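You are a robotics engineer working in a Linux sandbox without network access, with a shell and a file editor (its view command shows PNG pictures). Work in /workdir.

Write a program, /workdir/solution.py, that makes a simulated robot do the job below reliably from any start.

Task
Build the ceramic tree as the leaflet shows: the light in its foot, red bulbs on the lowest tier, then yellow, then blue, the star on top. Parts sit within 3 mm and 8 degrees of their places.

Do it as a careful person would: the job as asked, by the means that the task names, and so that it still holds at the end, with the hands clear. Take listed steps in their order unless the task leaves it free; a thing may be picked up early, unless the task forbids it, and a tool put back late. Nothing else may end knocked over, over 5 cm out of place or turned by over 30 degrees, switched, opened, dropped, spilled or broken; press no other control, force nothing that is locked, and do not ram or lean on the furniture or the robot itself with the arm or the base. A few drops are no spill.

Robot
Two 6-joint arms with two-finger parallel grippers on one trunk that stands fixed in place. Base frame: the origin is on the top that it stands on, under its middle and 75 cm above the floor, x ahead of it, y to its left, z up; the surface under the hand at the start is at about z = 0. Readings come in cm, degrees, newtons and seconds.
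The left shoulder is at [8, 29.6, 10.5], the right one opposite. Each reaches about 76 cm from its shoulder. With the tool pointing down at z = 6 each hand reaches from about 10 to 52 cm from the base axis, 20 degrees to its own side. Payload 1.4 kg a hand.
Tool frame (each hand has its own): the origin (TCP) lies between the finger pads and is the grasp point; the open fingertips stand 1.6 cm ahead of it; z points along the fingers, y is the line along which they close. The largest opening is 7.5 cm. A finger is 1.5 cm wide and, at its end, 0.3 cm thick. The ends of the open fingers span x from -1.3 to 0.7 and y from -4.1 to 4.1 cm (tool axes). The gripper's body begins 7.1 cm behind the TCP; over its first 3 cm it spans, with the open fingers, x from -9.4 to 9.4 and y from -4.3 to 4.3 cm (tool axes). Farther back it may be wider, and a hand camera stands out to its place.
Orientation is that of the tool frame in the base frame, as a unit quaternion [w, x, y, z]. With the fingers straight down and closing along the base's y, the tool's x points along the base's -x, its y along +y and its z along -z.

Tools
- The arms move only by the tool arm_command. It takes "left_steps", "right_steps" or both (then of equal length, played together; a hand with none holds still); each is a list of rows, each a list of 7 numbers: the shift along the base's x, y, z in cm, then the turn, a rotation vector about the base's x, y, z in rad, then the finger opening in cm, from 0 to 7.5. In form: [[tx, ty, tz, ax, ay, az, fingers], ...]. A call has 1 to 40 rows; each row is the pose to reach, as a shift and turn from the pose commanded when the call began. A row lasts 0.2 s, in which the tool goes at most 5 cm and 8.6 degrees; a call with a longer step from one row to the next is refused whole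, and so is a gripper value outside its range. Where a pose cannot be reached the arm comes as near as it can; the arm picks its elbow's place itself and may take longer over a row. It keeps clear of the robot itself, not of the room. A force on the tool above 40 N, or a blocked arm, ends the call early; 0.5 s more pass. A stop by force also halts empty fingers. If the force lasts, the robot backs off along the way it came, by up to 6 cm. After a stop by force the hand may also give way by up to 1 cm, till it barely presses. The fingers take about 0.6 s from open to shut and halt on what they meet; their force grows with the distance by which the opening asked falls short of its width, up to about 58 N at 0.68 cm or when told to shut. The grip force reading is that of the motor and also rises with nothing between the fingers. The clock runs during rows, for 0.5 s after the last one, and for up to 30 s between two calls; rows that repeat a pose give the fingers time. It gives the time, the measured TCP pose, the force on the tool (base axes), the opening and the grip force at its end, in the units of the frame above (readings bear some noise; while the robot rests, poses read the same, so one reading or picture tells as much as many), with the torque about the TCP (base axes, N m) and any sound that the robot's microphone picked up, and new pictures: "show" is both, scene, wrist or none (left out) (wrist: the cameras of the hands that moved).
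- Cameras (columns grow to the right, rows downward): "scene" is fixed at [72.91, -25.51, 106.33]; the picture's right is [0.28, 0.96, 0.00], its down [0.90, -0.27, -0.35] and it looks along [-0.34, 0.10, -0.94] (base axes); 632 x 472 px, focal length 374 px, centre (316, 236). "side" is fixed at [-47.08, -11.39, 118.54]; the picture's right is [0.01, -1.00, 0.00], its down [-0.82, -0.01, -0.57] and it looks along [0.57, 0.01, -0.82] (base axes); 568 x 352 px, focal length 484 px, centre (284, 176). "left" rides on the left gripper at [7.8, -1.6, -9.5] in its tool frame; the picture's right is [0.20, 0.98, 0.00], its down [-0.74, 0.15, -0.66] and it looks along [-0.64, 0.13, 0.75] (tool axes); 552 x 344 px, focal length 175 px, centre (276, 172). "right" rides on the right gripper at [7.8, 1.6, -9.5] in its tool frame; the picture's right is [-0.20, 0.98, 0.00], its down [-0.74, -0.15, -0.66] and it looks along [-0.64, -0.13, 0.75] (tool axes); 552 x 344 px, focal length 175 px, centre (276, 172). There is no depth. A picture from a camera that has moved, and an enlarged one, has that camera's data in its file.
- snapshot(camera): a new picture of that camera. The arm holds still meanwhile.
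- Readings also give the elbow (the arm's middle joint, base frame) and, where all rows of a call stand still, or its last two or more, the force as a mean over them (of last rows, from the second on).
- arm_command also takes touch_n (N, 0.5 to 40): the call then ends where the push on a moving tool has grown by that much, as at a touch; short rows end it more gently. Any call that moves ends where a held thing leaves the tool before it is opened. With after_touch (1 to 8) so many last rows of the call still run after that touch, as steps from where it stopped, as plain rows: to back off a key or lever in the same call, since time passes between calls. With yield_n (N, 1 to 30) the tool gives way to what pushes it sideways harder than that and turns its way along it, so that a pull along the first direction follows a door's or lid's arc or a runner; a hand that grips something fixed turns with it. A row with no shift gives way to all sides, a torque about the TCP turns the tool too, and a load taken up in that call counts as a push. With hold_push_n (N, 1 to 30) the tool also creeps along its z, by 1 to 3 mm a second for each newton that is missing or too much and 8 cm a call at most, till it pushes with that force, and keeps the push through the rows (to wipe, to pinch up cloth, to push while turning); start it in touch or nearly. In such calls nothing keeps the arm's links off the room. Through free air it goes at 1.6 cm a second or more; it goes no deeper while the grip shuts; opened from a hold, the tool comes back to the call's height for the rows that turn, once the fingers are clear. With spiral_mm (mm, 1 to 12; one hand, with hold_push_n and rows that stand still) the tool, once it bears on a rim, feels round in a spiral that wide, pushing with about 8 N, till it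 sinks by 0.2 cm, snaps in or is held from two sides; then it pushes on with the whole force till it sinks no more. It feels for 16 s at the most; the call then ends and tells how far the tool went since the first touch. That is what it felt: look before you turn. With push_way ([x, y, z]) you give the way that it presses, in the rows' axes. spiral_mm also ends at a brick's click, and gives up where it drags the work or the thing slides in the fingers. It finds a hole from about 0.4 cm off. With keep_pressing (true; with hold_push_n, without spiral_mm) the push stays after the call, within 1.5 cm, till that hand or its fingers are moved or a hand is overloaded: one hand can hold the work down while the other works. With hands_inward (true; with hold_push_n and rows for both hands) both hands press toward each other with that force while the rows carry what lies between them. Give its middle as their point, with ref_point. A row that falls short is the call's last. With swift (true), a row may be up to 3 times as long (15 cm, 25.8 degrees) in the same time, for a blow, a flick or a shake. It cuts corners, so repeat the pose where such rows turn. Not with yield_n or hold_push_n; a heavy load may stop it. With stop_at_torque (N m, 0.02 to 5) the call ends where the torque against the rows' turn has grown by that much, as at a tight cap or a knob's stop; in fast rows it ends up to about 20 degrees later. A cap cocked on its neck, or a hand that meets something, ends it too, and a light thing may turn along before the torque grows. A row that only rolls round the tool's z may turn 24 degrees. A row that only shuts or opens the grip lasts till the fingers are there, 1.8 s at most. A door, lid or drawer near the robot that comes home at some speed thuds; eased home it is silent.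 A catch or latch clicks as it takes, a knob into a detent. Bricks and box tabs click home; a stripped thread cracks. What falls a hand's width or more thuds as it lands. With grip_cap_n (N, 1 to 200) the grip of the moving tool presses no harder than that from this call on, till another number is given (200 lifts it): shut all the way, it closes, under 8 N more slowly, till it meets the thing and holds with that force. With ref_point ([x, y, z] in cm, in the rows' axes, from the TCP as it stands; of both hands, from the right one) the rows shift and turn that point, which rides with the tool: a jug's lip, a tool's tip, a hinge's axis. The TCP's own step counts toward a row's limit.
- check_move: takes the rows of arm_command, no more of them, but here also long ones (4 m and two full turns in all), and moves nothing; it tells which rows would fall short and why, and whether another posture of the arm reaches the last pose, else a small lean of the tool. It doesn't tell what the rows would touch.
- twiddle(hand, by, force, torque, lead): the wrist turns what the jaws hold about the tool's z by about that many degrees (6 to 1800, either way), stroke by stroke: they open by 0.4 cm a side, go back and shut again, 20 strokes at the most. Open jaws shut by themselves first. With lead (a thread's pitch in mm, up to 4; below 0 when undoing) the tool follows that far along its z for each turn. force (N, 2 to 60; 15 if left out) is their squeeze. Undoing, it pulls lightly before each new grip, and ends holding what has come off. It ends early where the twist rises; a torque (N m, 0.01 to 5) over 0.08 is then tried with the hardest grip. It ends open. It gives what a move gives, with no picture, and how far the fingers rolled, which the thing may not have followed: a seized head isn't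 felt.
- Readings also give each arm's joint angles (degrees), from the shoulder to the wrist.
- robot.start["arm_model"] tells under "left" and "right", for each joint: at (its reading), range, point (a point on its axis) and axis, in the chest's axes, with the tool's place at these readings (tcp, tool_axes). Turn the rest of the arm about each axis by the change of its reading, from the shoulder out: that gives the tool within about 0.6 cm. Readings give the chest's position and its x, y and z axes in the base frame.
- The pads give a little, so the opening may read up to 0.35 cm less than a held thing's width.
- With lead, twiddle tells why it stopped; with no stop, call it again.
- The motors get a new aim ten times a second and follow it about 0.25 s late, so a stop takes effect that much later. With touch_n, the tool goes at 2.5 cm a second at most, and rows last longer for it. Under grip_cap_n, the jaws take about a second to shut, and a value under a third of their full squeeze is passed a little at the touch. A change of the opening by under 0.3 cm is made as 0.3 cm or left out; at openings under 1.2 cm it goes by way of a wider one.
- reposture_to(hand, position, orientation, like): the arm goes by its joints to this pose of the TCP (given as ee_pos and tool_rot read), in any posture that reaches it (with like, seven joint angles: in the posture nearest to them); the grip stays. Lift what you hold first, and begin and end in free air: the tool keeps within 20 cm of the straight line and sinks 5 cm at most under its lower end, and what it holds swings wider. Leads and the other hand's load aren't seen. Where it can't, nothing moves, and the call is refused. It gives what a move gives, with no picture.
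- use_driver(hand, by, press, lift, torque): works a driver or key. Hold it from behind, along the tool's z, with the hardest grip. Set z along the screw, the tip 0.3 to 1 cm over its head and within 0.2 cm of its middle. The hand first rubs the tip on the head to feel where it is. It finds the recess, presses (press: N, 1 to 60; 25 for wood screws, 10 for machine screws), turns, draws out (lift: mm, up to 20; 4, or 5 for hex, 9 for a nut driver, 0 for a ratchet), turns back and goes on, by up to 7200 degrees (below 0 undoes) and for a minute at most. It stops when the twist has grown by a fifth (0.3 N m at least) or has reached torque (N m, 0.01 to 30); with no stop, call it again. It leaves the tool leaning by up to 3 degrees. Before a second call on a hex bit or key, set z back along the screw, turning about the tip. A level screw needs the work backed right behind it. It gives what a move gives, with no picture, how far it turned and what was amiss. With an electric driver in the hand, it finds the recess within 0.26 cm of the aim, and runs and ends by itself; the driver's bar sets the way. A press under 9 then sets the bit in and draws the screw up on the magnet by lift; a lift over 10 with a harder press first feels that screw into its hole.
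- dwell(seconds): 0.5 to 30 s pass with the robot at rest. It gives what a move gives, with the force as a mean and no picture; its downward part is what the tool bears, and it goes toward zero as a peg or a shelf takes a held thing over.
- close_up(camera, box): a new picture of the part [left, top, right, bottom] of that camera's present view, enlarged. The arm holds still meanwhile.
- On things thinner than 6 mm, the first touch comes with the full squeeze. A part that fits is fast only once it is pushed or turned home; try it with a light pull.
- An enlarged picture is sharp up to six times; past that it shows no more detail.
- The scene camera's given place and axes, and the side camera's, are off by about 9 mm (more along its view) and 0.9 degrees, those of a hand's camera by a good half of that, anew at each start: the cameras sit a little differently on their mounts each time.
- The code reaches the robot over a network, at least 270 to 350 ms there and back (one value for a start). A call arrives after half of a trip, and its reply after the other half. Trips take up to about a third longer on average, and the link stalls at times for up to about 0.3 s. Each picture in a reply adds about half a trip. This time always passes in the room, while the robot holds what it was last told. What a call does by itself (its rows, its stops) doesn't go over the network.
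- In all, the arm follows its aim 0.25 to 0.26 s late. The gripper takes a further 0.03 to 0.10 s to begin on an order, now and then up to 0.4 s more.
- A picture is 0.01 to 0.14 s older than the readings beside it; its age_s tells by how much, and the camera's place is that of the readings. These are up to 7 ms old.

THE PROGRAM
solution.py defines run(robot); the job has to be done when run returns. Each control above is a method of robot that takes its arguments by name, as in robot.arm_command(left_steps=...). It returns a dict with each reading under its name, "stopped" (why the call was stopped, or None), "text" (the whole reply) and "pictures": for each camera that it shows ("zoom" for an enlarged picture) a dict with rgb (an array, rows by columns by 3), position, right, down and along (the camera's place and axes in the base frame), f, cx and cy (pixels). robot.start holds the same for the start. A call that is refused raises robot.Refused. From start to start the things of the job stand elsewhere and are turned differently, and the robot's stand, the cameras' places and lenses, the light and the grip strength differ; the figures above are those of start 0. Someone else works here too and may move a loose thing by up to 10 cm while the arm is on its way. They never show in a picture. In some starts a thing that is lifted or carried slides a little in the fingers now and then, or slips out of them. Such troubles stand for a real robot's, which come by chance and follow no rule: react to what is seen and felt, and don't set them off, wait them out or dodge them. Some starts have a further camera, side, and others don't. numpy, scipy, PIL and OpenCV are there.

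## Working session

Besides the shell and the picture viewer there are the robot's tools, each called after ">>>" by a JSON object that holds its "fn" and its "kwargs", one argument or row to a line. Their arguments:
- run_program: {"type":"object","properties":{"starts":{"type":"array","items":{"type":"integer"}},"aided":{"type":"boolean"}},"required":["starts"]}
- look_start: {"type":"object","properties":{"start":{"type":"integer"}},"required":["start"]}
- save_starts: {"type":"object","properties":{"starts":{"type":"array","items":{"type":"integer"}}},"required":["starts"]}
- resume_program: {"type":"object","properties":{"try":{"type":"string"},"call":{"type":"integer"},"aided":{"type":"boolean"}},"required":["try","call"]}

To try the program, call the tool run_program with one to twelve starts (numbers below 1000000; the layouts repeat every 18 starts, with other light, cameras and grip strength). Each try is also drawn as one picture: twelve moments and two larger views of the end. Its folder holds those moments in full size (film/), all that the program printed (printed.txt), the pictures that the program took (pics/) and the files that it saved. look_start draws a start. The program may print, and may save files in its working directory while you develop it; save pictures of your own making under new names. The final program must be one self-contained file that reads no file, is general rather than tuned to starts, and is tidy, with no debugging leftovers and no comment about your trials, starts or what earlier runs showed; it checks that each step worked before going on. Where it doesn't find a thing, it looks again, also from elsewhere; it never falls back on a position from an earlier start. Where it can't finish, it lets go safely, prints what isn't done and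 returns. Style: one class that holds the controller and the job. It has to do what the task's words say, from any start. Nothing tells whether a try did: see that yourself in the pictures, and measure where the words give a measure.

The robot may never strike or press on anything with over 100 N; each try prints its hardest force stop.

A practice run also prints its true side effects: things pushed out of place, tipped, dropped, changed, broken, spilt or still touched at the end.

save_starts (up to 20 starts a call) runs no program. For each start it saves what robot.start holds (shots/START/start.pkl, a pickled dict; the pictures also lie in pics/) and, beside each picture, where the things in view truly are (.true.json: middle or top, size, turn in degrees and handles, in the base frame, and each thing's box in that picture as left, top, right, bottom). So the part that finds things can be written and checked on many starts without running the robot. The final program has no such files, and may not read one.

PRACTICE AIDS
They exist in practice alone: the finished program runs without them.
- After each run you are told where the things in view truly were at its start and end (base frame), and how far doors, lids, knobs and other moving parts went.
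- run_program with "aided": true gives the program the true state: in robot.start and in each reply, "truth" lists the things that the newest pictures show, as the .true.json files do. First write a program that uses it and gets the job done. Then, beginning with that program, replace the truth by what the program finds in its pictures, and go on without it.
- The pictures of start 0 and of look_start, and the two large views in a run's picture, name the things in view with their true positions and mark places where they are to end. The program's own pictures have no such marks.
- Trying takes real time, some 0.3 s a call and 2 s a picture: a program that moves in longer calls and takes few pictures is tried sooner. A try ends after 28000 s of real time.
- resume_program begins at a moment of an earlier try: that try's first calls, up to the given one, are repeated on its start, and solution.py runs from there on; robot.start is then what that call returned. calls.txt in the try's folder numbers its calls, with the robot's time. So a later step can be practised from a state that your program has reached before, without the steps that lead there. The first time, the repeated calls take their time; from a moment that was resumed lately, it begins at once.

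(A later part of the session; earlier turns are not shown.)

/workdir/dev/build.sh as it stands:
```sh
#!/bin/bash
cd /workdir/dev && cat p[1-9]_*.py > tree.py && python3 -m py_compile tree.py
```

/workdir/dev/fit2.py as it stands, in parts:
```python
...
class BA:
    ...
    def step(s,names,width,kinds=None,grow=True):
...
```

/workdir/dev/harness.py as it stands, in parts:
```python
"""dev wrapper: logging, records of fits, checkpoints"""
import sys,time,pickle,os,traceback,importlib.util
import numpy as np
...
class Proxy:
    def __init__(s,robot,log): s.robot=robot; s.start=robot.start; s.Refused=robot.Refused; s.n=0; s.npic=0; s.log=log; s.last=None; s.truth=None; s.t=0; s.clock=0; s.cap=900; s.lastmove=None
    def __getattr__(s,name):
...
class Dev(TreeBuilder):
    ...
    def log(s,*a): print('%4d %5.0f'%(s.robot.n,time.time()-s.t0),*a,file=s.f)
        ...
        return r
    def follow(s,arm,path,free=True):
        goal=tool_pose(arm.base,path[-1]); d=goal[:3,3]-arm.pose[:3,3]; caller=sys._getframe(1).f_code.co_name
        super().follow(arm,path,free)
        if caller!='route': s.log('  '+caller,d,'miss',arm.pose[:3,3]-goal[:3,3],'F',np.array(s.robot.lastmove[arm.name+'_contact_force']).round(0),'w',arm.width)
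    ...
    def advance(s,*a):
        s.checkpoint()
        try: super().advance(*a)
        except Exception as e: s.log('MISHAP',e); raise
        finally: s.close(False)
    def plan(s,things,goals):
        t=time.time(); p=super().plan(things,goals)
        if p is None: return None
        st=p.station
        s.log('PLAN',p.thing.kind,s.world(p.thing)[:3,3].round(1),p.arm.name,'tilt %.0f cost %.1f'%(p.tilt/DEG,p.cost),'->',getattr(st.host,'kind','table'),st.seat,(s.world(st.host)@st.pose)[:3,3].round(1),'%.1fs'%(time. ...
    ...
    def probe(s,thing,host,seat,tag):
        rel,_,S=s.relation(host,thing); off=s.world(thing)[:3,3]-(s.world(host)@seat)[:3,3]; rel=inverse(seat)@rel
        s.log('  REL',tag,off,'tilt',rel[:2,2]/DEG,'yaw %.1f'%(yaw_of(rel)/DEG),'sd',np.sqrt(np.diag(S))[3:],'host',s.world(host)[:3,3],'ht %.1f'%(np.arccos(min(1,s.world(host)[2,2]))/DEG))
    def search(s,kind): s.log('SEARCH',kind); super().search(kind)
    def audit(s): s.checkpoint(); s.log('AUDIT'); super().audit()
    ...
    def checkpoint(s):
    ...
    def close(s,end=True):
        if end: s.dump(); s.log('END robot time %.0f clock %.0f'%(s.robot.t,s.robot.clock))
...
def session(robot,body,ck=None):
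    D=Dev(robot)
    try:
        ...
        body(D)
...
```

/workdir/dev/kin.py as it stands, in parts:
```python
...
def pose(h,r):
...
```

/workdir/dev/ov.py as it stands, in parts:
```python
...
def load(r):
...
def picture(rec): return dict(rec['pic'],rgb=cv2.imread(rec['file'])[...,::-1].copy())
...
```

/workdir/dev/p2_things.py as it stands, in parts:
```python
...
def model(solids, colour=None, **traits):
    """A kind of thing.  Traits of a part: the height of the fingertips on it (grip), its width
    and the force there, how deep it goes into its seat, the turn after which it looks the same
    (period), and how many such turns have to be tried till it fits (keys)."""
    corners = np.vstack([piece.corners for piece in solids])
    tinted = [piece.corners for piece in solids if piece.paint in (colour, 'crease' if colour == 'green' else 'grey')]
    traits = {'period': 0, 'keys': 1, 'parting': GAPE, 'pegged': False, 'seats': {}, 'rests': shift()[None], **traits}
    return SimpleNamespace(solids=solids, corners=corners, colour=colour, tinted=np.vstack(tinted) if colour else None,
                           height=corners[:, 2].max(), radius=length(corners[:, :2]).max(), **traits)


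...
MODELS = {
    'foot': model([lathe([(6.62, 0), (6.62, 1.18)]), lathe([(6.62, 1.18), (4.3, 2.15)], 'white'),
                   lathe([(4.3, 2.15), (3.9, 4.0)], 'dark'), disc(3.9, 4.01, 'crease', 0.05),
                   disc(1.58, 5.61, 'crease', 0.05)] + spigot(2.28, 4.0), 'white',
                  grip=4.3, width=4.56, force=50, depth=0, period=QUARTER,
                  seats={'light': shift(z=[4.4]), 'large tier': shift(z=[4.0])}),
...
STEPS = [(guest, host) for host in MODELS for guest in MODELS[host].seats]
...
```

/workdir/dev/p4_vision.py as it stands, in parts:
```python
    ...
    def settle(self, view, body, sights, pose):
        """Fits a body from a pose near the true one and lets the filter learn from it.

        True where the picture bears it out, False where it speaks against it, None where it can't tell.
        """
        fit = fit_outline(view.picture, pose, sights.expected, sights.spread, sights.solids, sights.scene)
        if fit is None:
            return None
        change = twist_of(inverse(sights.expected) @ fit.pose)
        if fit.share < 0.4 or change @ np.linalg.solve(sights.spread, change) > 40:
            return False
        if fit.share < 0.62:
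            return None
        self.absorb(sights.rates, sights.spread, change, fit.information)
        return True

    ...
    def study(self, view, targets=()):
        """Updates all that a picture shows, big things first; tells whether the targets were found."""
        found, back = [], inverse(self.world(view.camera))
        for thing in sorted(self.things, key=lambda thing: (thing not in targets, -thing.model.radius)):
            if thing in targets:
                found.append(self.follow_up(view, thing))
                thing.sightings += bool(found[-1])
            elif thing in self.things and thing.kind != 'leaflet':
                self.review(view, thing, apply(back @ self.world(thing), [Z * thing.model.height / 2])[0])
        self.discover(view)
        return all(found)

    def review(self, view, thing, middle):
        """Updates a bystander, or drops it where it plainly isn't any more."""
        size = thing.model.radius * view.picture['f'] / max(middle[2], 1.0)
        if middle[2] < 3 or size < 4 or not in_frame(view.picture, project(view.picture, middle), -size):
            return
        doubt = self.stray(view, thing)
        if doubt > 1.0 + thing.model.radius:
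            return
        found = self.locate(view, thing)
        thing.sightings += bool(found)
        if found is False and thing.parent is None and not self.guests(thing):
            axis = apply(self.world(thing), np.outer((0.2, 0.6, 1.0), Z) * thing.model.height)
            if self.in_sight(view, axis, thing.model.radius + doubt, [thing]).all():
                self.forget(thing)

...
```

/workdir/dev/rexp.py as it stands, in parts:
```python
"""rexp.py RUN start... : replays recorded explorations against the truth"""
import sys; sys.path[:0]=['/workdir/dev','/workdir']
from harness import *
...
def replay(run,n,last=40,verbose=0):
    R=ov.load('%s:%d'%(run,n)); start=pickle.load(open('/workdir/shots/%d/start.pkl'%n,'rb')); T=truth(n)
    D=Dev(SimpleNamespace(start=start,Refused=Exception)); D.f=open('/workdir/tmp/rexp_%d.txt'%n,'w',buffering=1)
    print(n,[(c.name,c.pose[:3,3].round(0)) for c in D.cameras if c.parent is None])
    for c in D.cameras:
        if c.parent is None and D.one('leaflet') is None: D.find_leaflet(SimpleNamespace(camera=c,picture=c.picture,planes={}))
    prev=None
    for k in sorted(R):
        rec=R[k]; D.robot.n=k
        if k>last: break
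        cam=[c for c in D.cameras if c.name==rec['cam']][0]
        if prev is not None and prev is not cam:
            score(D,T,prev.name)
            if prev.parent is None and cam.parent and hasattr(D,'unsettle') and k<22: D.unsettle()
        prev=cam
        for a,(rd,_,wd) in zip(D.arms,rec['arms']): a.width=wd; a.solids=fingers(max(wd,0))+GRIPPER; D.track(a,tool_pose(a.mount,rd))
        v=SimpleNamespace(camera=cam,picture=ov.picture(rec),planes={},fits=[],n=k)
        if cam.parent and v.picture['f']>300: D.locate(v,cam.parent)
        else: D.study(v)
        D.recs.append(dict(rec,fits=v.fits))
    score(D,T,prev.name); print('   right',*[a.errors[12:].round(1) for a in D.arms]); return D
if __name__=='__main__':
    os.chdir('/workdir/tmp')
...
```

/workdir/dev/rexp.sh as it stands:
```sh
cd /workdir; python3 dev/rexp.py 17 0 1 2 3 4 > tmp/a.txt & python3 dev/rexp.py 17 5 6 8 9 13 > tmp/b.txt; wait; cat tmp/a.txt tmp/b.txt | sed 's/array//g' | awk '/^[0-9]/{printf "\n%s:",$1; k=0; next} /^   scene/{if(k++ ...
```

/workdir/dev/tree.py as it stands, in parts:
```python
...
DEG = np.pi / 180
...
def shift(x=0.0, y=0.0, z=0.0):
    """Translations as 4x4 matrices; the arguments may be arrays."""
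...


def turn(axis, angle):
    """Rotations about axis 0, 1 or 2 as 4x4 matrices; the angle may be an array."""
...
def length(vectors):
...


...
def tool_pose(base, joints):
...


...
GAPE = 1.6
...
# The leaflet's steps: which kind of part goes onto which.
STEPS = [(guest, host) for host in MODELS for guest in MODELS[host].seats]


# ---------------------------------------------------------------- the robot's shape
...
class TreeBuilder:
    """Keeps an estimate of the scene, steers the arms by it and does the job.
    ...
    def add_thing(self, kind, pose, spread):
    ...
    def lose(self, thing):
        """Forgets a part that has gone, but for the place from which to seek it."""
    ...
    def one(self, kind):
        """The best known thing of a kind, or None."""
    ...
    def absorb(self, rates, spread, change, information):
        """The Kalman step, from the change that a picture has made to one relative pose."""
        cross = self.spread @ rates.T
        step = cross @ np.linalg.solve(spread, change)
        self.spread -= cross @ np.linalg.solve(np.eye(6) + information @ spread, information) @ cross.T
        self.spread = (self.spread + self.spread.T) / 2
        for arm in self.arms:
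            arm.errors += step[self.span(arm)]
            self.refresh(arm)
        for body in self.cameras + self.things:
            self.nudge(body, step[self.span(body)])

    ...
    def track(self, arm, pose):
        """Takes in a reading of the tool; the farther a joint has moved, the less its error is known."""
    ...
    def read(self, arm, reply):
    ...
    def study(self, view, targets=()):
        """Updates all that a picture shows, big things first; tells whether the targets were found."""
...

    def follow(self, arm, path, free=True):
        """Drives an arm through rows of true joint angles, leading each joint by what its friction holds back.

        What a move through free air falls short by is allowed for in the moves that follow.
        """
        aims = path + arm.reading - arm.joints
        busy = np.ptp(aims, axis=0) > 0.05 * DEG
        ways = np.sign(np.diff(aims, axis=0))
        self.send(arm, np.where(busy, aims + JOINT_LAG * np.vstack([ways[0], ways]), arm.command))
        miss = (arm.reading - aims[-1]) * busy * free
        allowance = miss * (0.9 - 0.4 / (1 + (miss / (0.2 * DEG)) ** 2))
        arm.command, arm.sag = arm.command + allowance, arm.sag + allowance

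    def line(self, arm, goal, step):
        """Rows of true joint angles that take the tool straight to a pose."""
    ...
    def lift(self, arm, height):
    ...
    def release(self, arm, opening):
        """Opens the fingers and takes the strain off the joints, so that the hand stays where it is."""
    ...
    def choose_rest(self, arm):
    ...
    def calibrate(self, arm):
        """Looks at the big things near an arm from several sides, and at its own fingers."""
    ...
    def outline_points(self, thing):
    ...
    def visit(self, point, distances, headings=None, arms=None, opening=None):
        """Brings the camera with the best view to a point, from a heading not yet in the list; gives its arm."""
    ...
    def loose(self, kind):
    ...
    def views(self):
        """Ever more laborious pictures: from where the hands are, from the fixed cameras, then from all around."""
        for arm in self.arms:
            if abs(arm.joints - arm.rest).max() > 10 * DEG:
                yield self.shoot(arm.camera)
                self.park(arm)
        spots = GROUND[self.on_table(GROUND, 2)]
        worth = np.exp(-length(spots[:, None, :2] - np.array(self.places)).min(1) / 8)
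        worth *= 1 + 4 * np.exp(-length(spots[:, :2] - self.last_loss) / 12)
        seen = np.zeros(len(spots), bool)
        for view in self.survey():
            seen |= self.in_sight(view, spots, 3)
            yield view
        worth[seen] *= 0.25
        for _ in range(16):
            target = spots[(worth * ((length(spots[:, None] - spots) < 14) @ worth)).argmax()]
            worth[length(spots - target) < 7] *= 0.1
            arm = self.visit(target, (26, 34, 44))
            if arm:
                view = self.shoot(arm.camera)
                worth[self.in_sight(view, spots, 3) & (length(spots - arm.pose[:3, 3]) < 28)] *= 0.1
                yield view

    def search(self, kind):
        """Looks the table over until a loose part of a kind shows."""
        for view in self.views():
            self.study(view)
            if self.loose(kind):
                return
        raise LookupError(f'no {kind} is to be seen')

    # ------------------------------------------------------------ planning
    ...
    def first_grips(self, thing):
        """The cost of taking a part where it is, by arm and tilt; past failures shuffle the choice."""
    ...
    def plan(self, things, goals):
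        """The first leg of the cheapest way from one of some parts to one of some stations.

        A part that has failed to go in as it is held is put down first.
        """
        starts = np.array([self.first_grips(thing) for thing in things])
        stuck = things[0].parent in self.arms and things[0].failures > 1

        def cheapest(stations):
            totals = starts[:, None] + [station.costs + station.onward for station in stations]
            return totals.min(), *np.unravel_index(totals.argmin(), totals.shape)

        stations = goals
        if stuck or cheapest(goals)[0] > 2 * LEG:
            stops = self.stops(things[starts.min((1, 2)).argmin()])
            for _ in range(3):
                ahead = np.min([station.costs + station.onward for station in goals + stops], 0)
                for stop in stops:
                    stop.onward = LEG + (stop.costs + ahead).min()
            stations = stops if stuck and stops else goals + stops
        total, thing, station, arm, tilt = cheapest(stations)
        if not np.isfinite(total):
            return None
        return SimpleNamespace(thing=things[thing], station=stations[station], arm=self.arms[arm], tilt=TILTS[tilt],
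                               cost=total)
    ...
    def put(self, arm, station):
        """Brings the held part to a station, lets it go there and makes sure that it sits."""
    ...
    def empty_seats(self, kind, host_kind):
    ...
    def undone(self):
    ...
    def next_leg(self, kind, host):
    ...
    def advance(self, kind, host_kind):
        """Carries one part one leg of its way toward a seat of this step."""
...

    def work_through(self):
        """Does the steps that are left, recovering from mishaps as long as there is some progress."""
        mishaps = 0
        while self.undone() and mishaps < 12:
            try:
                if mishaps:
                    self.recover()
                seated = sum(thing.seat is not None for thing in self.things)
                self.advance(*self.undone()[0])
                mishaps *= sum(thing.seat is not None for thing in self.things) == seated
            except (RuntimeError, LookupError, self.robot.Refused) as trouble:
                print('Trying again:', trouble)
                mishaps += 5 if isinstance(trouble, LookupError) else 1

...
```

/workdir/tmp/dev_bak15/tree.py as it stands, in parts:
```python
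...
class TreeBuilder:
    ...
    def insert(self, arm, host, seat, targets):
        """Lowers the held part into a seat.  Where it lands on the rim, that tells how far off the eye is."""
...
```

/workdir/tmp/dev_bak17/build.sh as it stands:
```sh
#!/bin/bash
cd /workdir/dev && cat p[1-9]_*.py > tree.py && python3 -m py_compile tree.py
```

```bash
cd /workdir; export OMP_NUM_THREADS=1 OPENBLAS_NUM_THREADS=1; python3 - <<'E'
p='dev/p4_vision.py'; s=open(p).read()
s=s.replace("if fit.share < 0.4 or change","if fit.share < 0.3 or change")
s=s.replace("""        for thing in sorted(self.things, key=lambda thing: (thing not in targets, -thing.model.radius)):""",
"""        for thing in sorted(self.things, key=lambda thing: (thing not in targets, -thing.model.bulk)):""")
s=s.replace("if doubt > 1.0 + thing.model.radius:","if doubt > 0.5 + thing.model.bulk:")
open(p,'w').write(s)
p='dev/p2_things.py'; s=open(p).read()
s=s.replace("""    return SimpleNamespace(solids=solids, corners=corners, colour=colour, tinted=np.vstack(tinted) if colour else None,
                           height=corners[:, 2].max(), radius=length(corners[:, :2]).max(), **traits)
""","""    radius = length(corners[:, :2]).max()
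    return SimpleNamespace(solids=solids, corners=corners, colour=colour, tinted=np.vstack(tinted) if colour else None,
                           height=corners[:, 2].max(), radius=radius, bulk=radius if colour else 0.3, **traits)
""")
s=s.replace("""    (period), and how many such turns have to be tried till it fits (keys).\"\"\"
""","""    (period), and how many such turns have to be tried till it fits (keys).  Its bulk is the size
    of the marks by which it is known in a picture.\"\"\"
""")
open(p,'w').write(s)
E
bash dev/build.sh; bash dev/rexp.sh; cat > dev/feas.py <<'E'
"""feas.py RUN start... : plays the planner through, teleporting the parts"""
import sys; sys.path[:0]=['/workdir/dev','/workdir']
from rexp import *
import io,contextlib
def get(run,n):
    f='/workdir/tmp/feas_%s_%d.pkl'%(run,n)
    if not os.path.exists(f):
        with contextlib.redirect_stdout(io.StringIO()): D=replay(run,n,999)
        for a in D.arms: D.choose_rest(a); D.track(a,tool_pose(a.mount,a.rest))
        D.robot.n=0; D.checkpoint(); os.rename('ck_0.pkl',f)
    D=Dev(SimpleNamespace(start=pickle.load(open('/workdir/shots/%d/start.pkl'%n,'rb')),Refused=Exception)); D.f=open(os.devnull,'w')
    D.__dict__.update(pickle.load(open(f,'rb')))
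    for t in D.things: t.model=MODELS[t.kind]; t.solids=t.model.solids
    return D
def through(D):
    out=''; hops=0
    for kind,hk in STEPS:
        while D.one(hk) and D.empty_seats(kind,hk):
            if not D.loose(kind):
                out+=' ?'+kind[:3]; seat=D.empty_seats(kind,hk)[0]; t=D.add_thing(kind,MODELS[hk].seats[kind][seat],np.eye(6)*1e-4); t.parent=D.one(hk); t.seat=seat; continue
            leg=D.next_leg(kind,D.one(hk)) if hops<4 else None
            if leg is None:
                t=D.loose(kind)[0]; out+=' NONE:%s%s'%(kind[:3],t.pose[:2,3].round()); t.parent=D.one(hk); t.seat=D.empty_seats(kind,hk)[0]; t.pose=MODELS[hk].seats[kind][t.seat]; hops=0; continue
            t,st=leg.thing,leg.station; t.parent,t.pose,t.seat=st.host,st.pose@turn(2,st.turns[0]),st.seat; hops=0 if st.seat is not None else hops+1
            out+=' %s%s%.0f/%.0f'%(kind[:2] if st.seat is not None else '>'+kind[:2],leg.arm.name[0].upper(),leg.tilt/DEG,leg.cost)
    return out
if __name__=='__main__':
    os.chdir('/workdir/tmp'); os.makedirs('f%d'%os.getpid(),exist_ok=True); os.chdir('f%d'%os.getpid())
    for n in sys.argv[2:]:
        D=get(sys.argv[1],int(n)); f=D.one('foot'); print(n,f.pose[:2,3].round() if f else None,through(D),flush=True)
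E
rm -f tmp/feas_*.pkl; (python3 dev/feas.py 17 0 1 2 3 4 > tmp/a.txt 2>&1 & python3 dev/feas.py 17 5 6 8 9 13 > tmp/b.txt 2>&1; wait; cat tmp/a.txt tmp/b.txt)
```

```text
0: | scene 15 s(-0.2 0.5|0.3) m(-0.4 -0.3|0.3) f(-0.4 -0.0|0.3) l(-0.4 -0.6|0.5) | left 21 s(0.9 0.6|2.0) m(0.8 0.1|1.3) f(0.8 0.3|1.4) l(0.9 0.0|1.3) | right 21 s(0.9 0.3|2.3) m(0.9 -0.1|2.1) f(0.8 0.1|2.0) l(1.0 -0.2|2.1) | right [-0.2 -0.3 -0.2] [-0. 0.4 -0.1]
1: | scene 13 s(-1.0 0.4|0.7) m(-1.6 1.0|1.0) | left 18 s(-0.5 -0.0|0.8) m(-0.5 0.2|0.8) l(-0.4 -0.0|0.4) f(-0.5 -0.0|0.7) | right 21 s(-0.9 -0.1|1.9) m(-0.8 0.0|1.6) l(-0.7 -0.2|1.3) f(-0.9 -0.1|1.8) | right [-0.2 -0.1 -0. ] [ 0.3 -0.1 0. ]
2: | scene 17 m(2.2 -1.9|1.0) s(2.3 -1.3|1.3) | left 20 m(1.4 0.5|2.0) s(1.3 0.6|2.6) f(1.3 0.9|2.1) | right 20 m(0.6 -0.1|1.3) s(0.8 0.3|2.1) f(0.4 0.5|1.2) | right [-0.5 -0.1 -0.1] [ 0.5 0.1 -0.1]
3: | scene 16 l(1.5 0.0|0.6) s(0.8 0.1|0.4) | left 21 l(-0.9 0.6|1.9) s(-1.0 0.4|2.1) m(-0.9 0.5|1.8) f(-0.9 0.5|1.9) | right 21 l(-0.8 0.1|1.8) s(-1.1 0.2|2.9) m(-0.8 0.1|1.9) f(-0.9 0.1|2.1) | right [ 0.5 -0.1 -0.2] [ 0.3 0.2 -0.1]
4: | scene 18 s(-1.5 -0.8|1.1) | left 19 s(0.0 -0.2|0.3) f(-0.1 -0.2|0.3) | right 20 s(0.3 -0.1|0.6) f(0.3 -0.3|1.0) l(0.3 -0.7|1.4) | right [ 0.1 -0.2 -0. ] [-0.1 -0. -0. ]
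5: | scene 21 s(-1.4 -1.1|1.0) f(-0.9 -0.9|0.9) m(-0.8 -0.7|0.7) l(-0.5 -0.8|0.8) | left 21 s(-0.1 0.2|0.4) f(0.3 -0.1|0.6) m(0.6 -0.1|1.2) l(0.5 -0.4|1.2) | right 21 s(-0.3 0.3|1.1) f(0.1 0.1|0.3) m(0.5 0.0|1.0) l(0.3 -0.3|0.9) | right [-0.1 -0. -0. ] [ 0.2 -0.2 0.1]
6: | scene 20 s(0.8 2.8|1.8) m(1.5 1.9|1.6) f(1.1 2.2|1.7) l(0.9 1.6|1.4) | left 21 s(-1.2 0.2|2.5) m(-1.0 0.5|2.0) f(-1.1 0.4|2.3) l(-0.8 0.4|1.7) | right 21 s(-1.4 0.3|3.8) m(-1.1 0.5|2.6) f(-1.2 0.4|3.1) l(-1.0 0.4|2.5) | right [0.6 0.5 0.1] [ 0.2 -0.2 0.1]
8: | scene 17 m(-1.0 -2.9|1.3) f(-0.7 -2.5|1.3) s(0.1 -2.1|1.3) | left 21 m(0.6 0.1|0.7) f(0.6 0.1|0.7) s(0.4 0.2|0.8) l(0.6 0.0|0.6) | right 21 m(0.6 -0.2|1.1) f(0.5 -0.1|1.1) s(0.4 0.1|1.0) l(0.4 -0.2|0.9) | right [ 0. -0.3 -0. ] [ 0.1 -0. -0. ]
9: | scene 21 l(-0.6 -0.3|0.4) m(-0.5 -0.3|0.4) f(-0.6 -0.2|0.4) s(-0.4 0.1|0.3) | left 21 l(0.6 0.2|0.6) m(0.6 0.2|0.7) f(0.4 0.2|0.6) s(0.3 0.4|0.7) | right 21 l(0.5 -0.0|1.1) m(0.5 0.0|1.1) f(0.3 0.0|0.7) s(0.1 0.3|0.7) | right [-0.2 -0.2 -0. ] [ 0.2 -0.1 -0. ]
13: | scene 13 l(-1.7 -5.5|2.0) s(-0.7 -3.4|1.6) | left 17 l(0.6 -0.6|1.4) s(0.9 0.0|1.6) m(0.6 -0.5|1.5) | right 19 l(0.1 -0.2|0.5) s(0.4 0.6|1.6) m(0.2 -0.1|0.4) | right [-0.9 0.3 0. ] [ 0.7 -0.8 0.1]
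0 [ 39. -22.]  liR15/4 laR52/5 reR15/4 reR22/4 reR7/4 reR38/5 meR30/4 yeR15/4 yeR22/4 yeR22/4 yeR15/6 smR30/4 blR22/4 blR30/5 blR30/6 blR30/9 tiR38/4 stR38/4
1 [ 28. -30.]  liR7/4 laR22/5 reR7/3 reR7/3 reR-7/5 reR-68/8 meR30/4 yeR15/4 yeR22/4 yeR30/6 yeL60/8 >smL45/14 smR30/4 blR22/4 blR22/5 blR15/5 blR15/5 tiR45/5 stR38/4
2 [ 23. -32.]  liR15/5 ?lar reR7/4 reR7/4 reL45/6 reR-7/6 meR22/5 yeR15/4 yeR15/5 yeR22/5 yeR15/10 smR30/5 blR22/6 blR30/7 >blR-7/19 blR30/8 NONE:blu[ 14. -24.] NONE:tip[ 49. -15.] stR45/5
3 [ 36. -25.]  liR7/4 laR22/3 reR7/3 reR15/3 reR15/4 reR7/4 meR30/4 yeR15/4 yeR15/4 yeR15/4 NONE:yel[15. -1.] smR22/4 blR22/4 blR30/4 blR22/5 blR30/7 tiR38/3 stR38/4
4 [ 38. -23.]  liR22/4 laR22/3 reR15/4 reR15/4 reR7/4 reR7/4 meR30/4 yeR15/4 yeR22/4 yeR22/5 yeR15/6 smR30/4 blR22/4 blR22/4 blR15/5 blR30/10 tiR30/5 stR38/4
5 [58.  7.]  liL45/5 NONE:lar[ 80. -16.] reL30/4 reL38/4 reL45/6 NONE:red[43. 10.] NONE:med[81. 11.] yeL30/4 yeL45/5 yeR45/6 NONE:yel[32. 12.] >smR30/13 smL52/5 blL38/5 blR60/7 >blR30/29 blL52/19 NONE:blu[57. 18.] NONE:tip[40. 15.] stL60/8
6 [52. -1.]  liR38/4 NONE:lar[79. -9.] reR22/4 reL22/4 reR45/5 reL45/6 meL52/4 yeR30/4 yeR38/4 yeL38/5 NONE:yel[65. -0.] smL52/5 blR38/4 blL38/5 blL45/8 NONE:blu[33. 10.] tiR60/8 NONE:sta[24.  3.]
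8 [ 37. -33.]  liR-7/5 laR22/3 reR15/3 reR15/4 reR15/4 reR7/4 meR45/4 yeR15/4 yeR15/4 yeR22/4 yeR38/6 smR22/4 blR22/4 blR22/4 blR15/5 blR45/10 tiR38/4 stR38/4
9 [ 37. -26.]  liR15/4 laR30/4 reR22/3 reR15/4 reR7/4 reR7/4 meR30/4 yeR22/4 yeR15/4 yeR22/5 yeR38/8 smR30/4 blR22/4 blR22/4 blR15/6 NONE:blu[14. -3.] tiR38/4 stR38/4
13 [31. -3.]  liR15/4 laR15/3 reR7/3 reL15/4 reL22/4 reR-22/8 meR22/3 yeR22/4 yeL22/4 yeR22/4 yeL22/5 smL38/5 blL22/4 blL38/5 blL30/6 blL52/18 tiR38/4 stL45/5
```

```bash
cd /workdir; export OMP_NUM_THREADS=1 OPENBLAS_NUM_THREADS=1; python3 - <<'E'
p='dev/p6_job.py'; s=open(p).read()
s=s.replace("""        for arm in self.arms:
            self.calibrate(arm)
""","""        for arm in self.arms:
            self.attempt(self.calibrate, arm)
        self.search(*KIT)
""")
s=s.replace("""    def search(self, kind):
        \"\"\"Looks the table over until a loose part of a kind shows.\"\"\"
        for view in self.views():
            self.study(view)
            if self.loose(kind):
                return
        raise LookupError(f'no {kind} is to be seen')
""","""    def search(self, *kinds):
        \"\"\"Looks the table over until loose parts of these kinds show, as many of each as are named.\"\"\"
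        views = self.views()
        while missing := [kind for kind in kinds if len(self.loose(kind)) < kinds.count(kind)]:
            view = next(views, None)
            if view is None:
                raise LookupError(f'no {missing[0]} is to be seen')
            self.study(view)
""")
s=s.replace("""            arm = self.visit(target, (26, 34, 44))
""","""            arm = self.visit(target, (26, 34, 44))
""")
open(p,'w').write(s)
p='dev/p2_things.py'; s=open(p).read()
s=s.replace("""for guest in MODELS[host].seats]
""","""for guest in MODELS[host].seats]
KIT = ['foot'] + [guest for guest, host in STEPS for _ in MODELS[host].seats[guest]]
""")
open(p,'w').write(s)
p='dev/p9_job.py'; s=open(p).read()
i=s.index("    def work_through(self):")
s=s[:i]+'''    def attempt(self, step, *arguments):
        """Runs a step; gives the trouble that has cut it short, or None."""
        try:
            step(*arguments)
        except (RuntimeError, LookupError, self.robot.Refused) as trouble:
            print(f'Trouble: {trouble}.')
            return trouble
        return None

    def work_through(self):
        """Does the steps that are left, recovering from mishaps as long as there is some progress."""
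        mishaps = 0
        while self.undone() and mishaps < 14:
            seated = sum(thing.seat is not None for thing in self.things)
            trouble = self.attempt(self.advance, *self.undone()[0])
            if trouble:
                self.attempt(self.recover)
            mishaps += 5 if isinstance(trouble, LookupError) else 1
            mishaps *= sum(thing.seat is not None for thing in self.things) <= seated

    def set_aside(self, arm):
        """Puts what a hand still holds in a free place."""
        stops = self.stops(arm.held)
        for stop in stops:
            stop.onward = 0.0
        leg = self.plan([arm.held], stops)
        if leg:
            self.put(arm, leg.station)

    def set_down(self, arm):
        """Lowers what a hand still holds straight down till it touches, and lets it go there."""
        drop = self.outline_points(arm.held)[:, 2].min() + 0.3
        self.attempt(lambda: self.follow(arm, self.line(arm, shift(z=-drop) @ arm.pose, 0.5), False, touch_n=8))
        self.lose(arm.held)
        self.release(arm, arm.width + GAPE)
        self.lift(arm, 5)

    def build(self):
        """The whole job; it ends with the hands empty and clear, and tells what is left undone."""
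        self.attempt(self.explore)
        self.work_through()
        if not self.undone():
            self.attempt(self.audit)
            self.work_through()
        for arm in self.arms:
            for way in (self.set_aside, self.set_down):
                if arm.held:
                    self.attempt(way, arm)
            self.attempt(self.park, arm)
        for kind, host_kind in self.undone():
            print(f'Not done: {len(self.empty_seats(kind, host_kind))} x {kind} on the {host_kind}.')
        if not self.undone():
            print('The tree is built.')


def run(robot):
    TreeBuilder(robot).build()
'''
open(p,'w').write(s)
p='dev/p5_motion.py'; s=open(p).read()
s=s.replace("def follow(self, arm, path, free=True):","def follow(self, arm, path, free=True, **options):")
s=s.replace("np.vstack([ways[0], ways]), arm.command))","np.vstack([ways[0], ways]), arm.command), **options)")
open(p,'w').write(s)
p='dev/p7_plan.py'; s=open(p).read()
s=s.replace("""        starts = np.array([self.first_grips(thing) for thing in things])
""","""        if not goals:
            return None
        starts = np.array([self.first_grips(thing) for thing in things])
""")
open(p,'w').write(s)
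p='dev/harness.py'; s=open(p).read()
s=s.replace("def follow(s,arm,path,free=True):","def follow(s,arm,path,free=True,**k):").replace("super().follow(arm,path,free)","super().follow(arm,path,free,**k)")
s=s.replace("def search(s,kind): s.log('SEARCH',kind); super().search(kind)","def search(s,*k): s.log('SEARCH',k[0] if len(k)==1 else [x for x in set(k) if len(s.loose(x))!=k.count(x)]); super().search(*k)")
s=s.replace("""        try: super().advance(*a)
        except Exception as e: s.log('MISHAP',e); raise
        finally: s.close(False)
""","""        try: super().advance(*a)
        finally: s.close(False)
    def attempt(s,step,*a):
        with contextlib.redirect_stdout(io.StringIO()): t=super().attempt(step,*a)
        if t: s.log('MISHAP',step.__name__,type(t).__name__,t,*(traceback.format_exception(t)[-3:] if isinstance(t,(IndexError,KeyError)) else ()))
        return t
""").replace("import sys,time,","import io,contextlib,sys,time,").replace("s.cap=900","s.cap=1300")
open(p,'w').write(s)
E
bash dev/build.sh
cat > dev/final.sh <<'E'
#!/bin/bash
cd /workdir && bash dev/build.sh && grep -v "self.probe(" dev/tree.py > solution.py && python3 -m py_compile solution.py && wc -l solution.py
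E
cat > dev/stub.sh <<'E'
#!/bin/bash
cd /workdir && bash dev/build.sh && printf "import sys; sys.path.insert(0,'/workdir/dev')\nfrom harness import *\ndef run(robot): session(robot,${1:-lambda D:D.build()})\n" > solution.py; cat solution.py
E
cat > dev/stub.sh <<'E'
#!/bin/bash
cd /workdir && bash dev/build.sh && cat > solution.py <<F
import sys; sys.path.insert(0,'/workdir/dev')
from harness import *
def run(robot): session(robot,lambda D:D.build())
F
E
bash dev/stub.sh; cat solution.py; df -h /workdir | tail -1; du -sh runs
```

```text
import sys; sys.path.insert(0,'/workdir/dev')
from harness import *
def run(robot): session(robot,lambda D:D.build())
/dev/vda        252G  3.2G   79G   4% /
1.3G	runs
```

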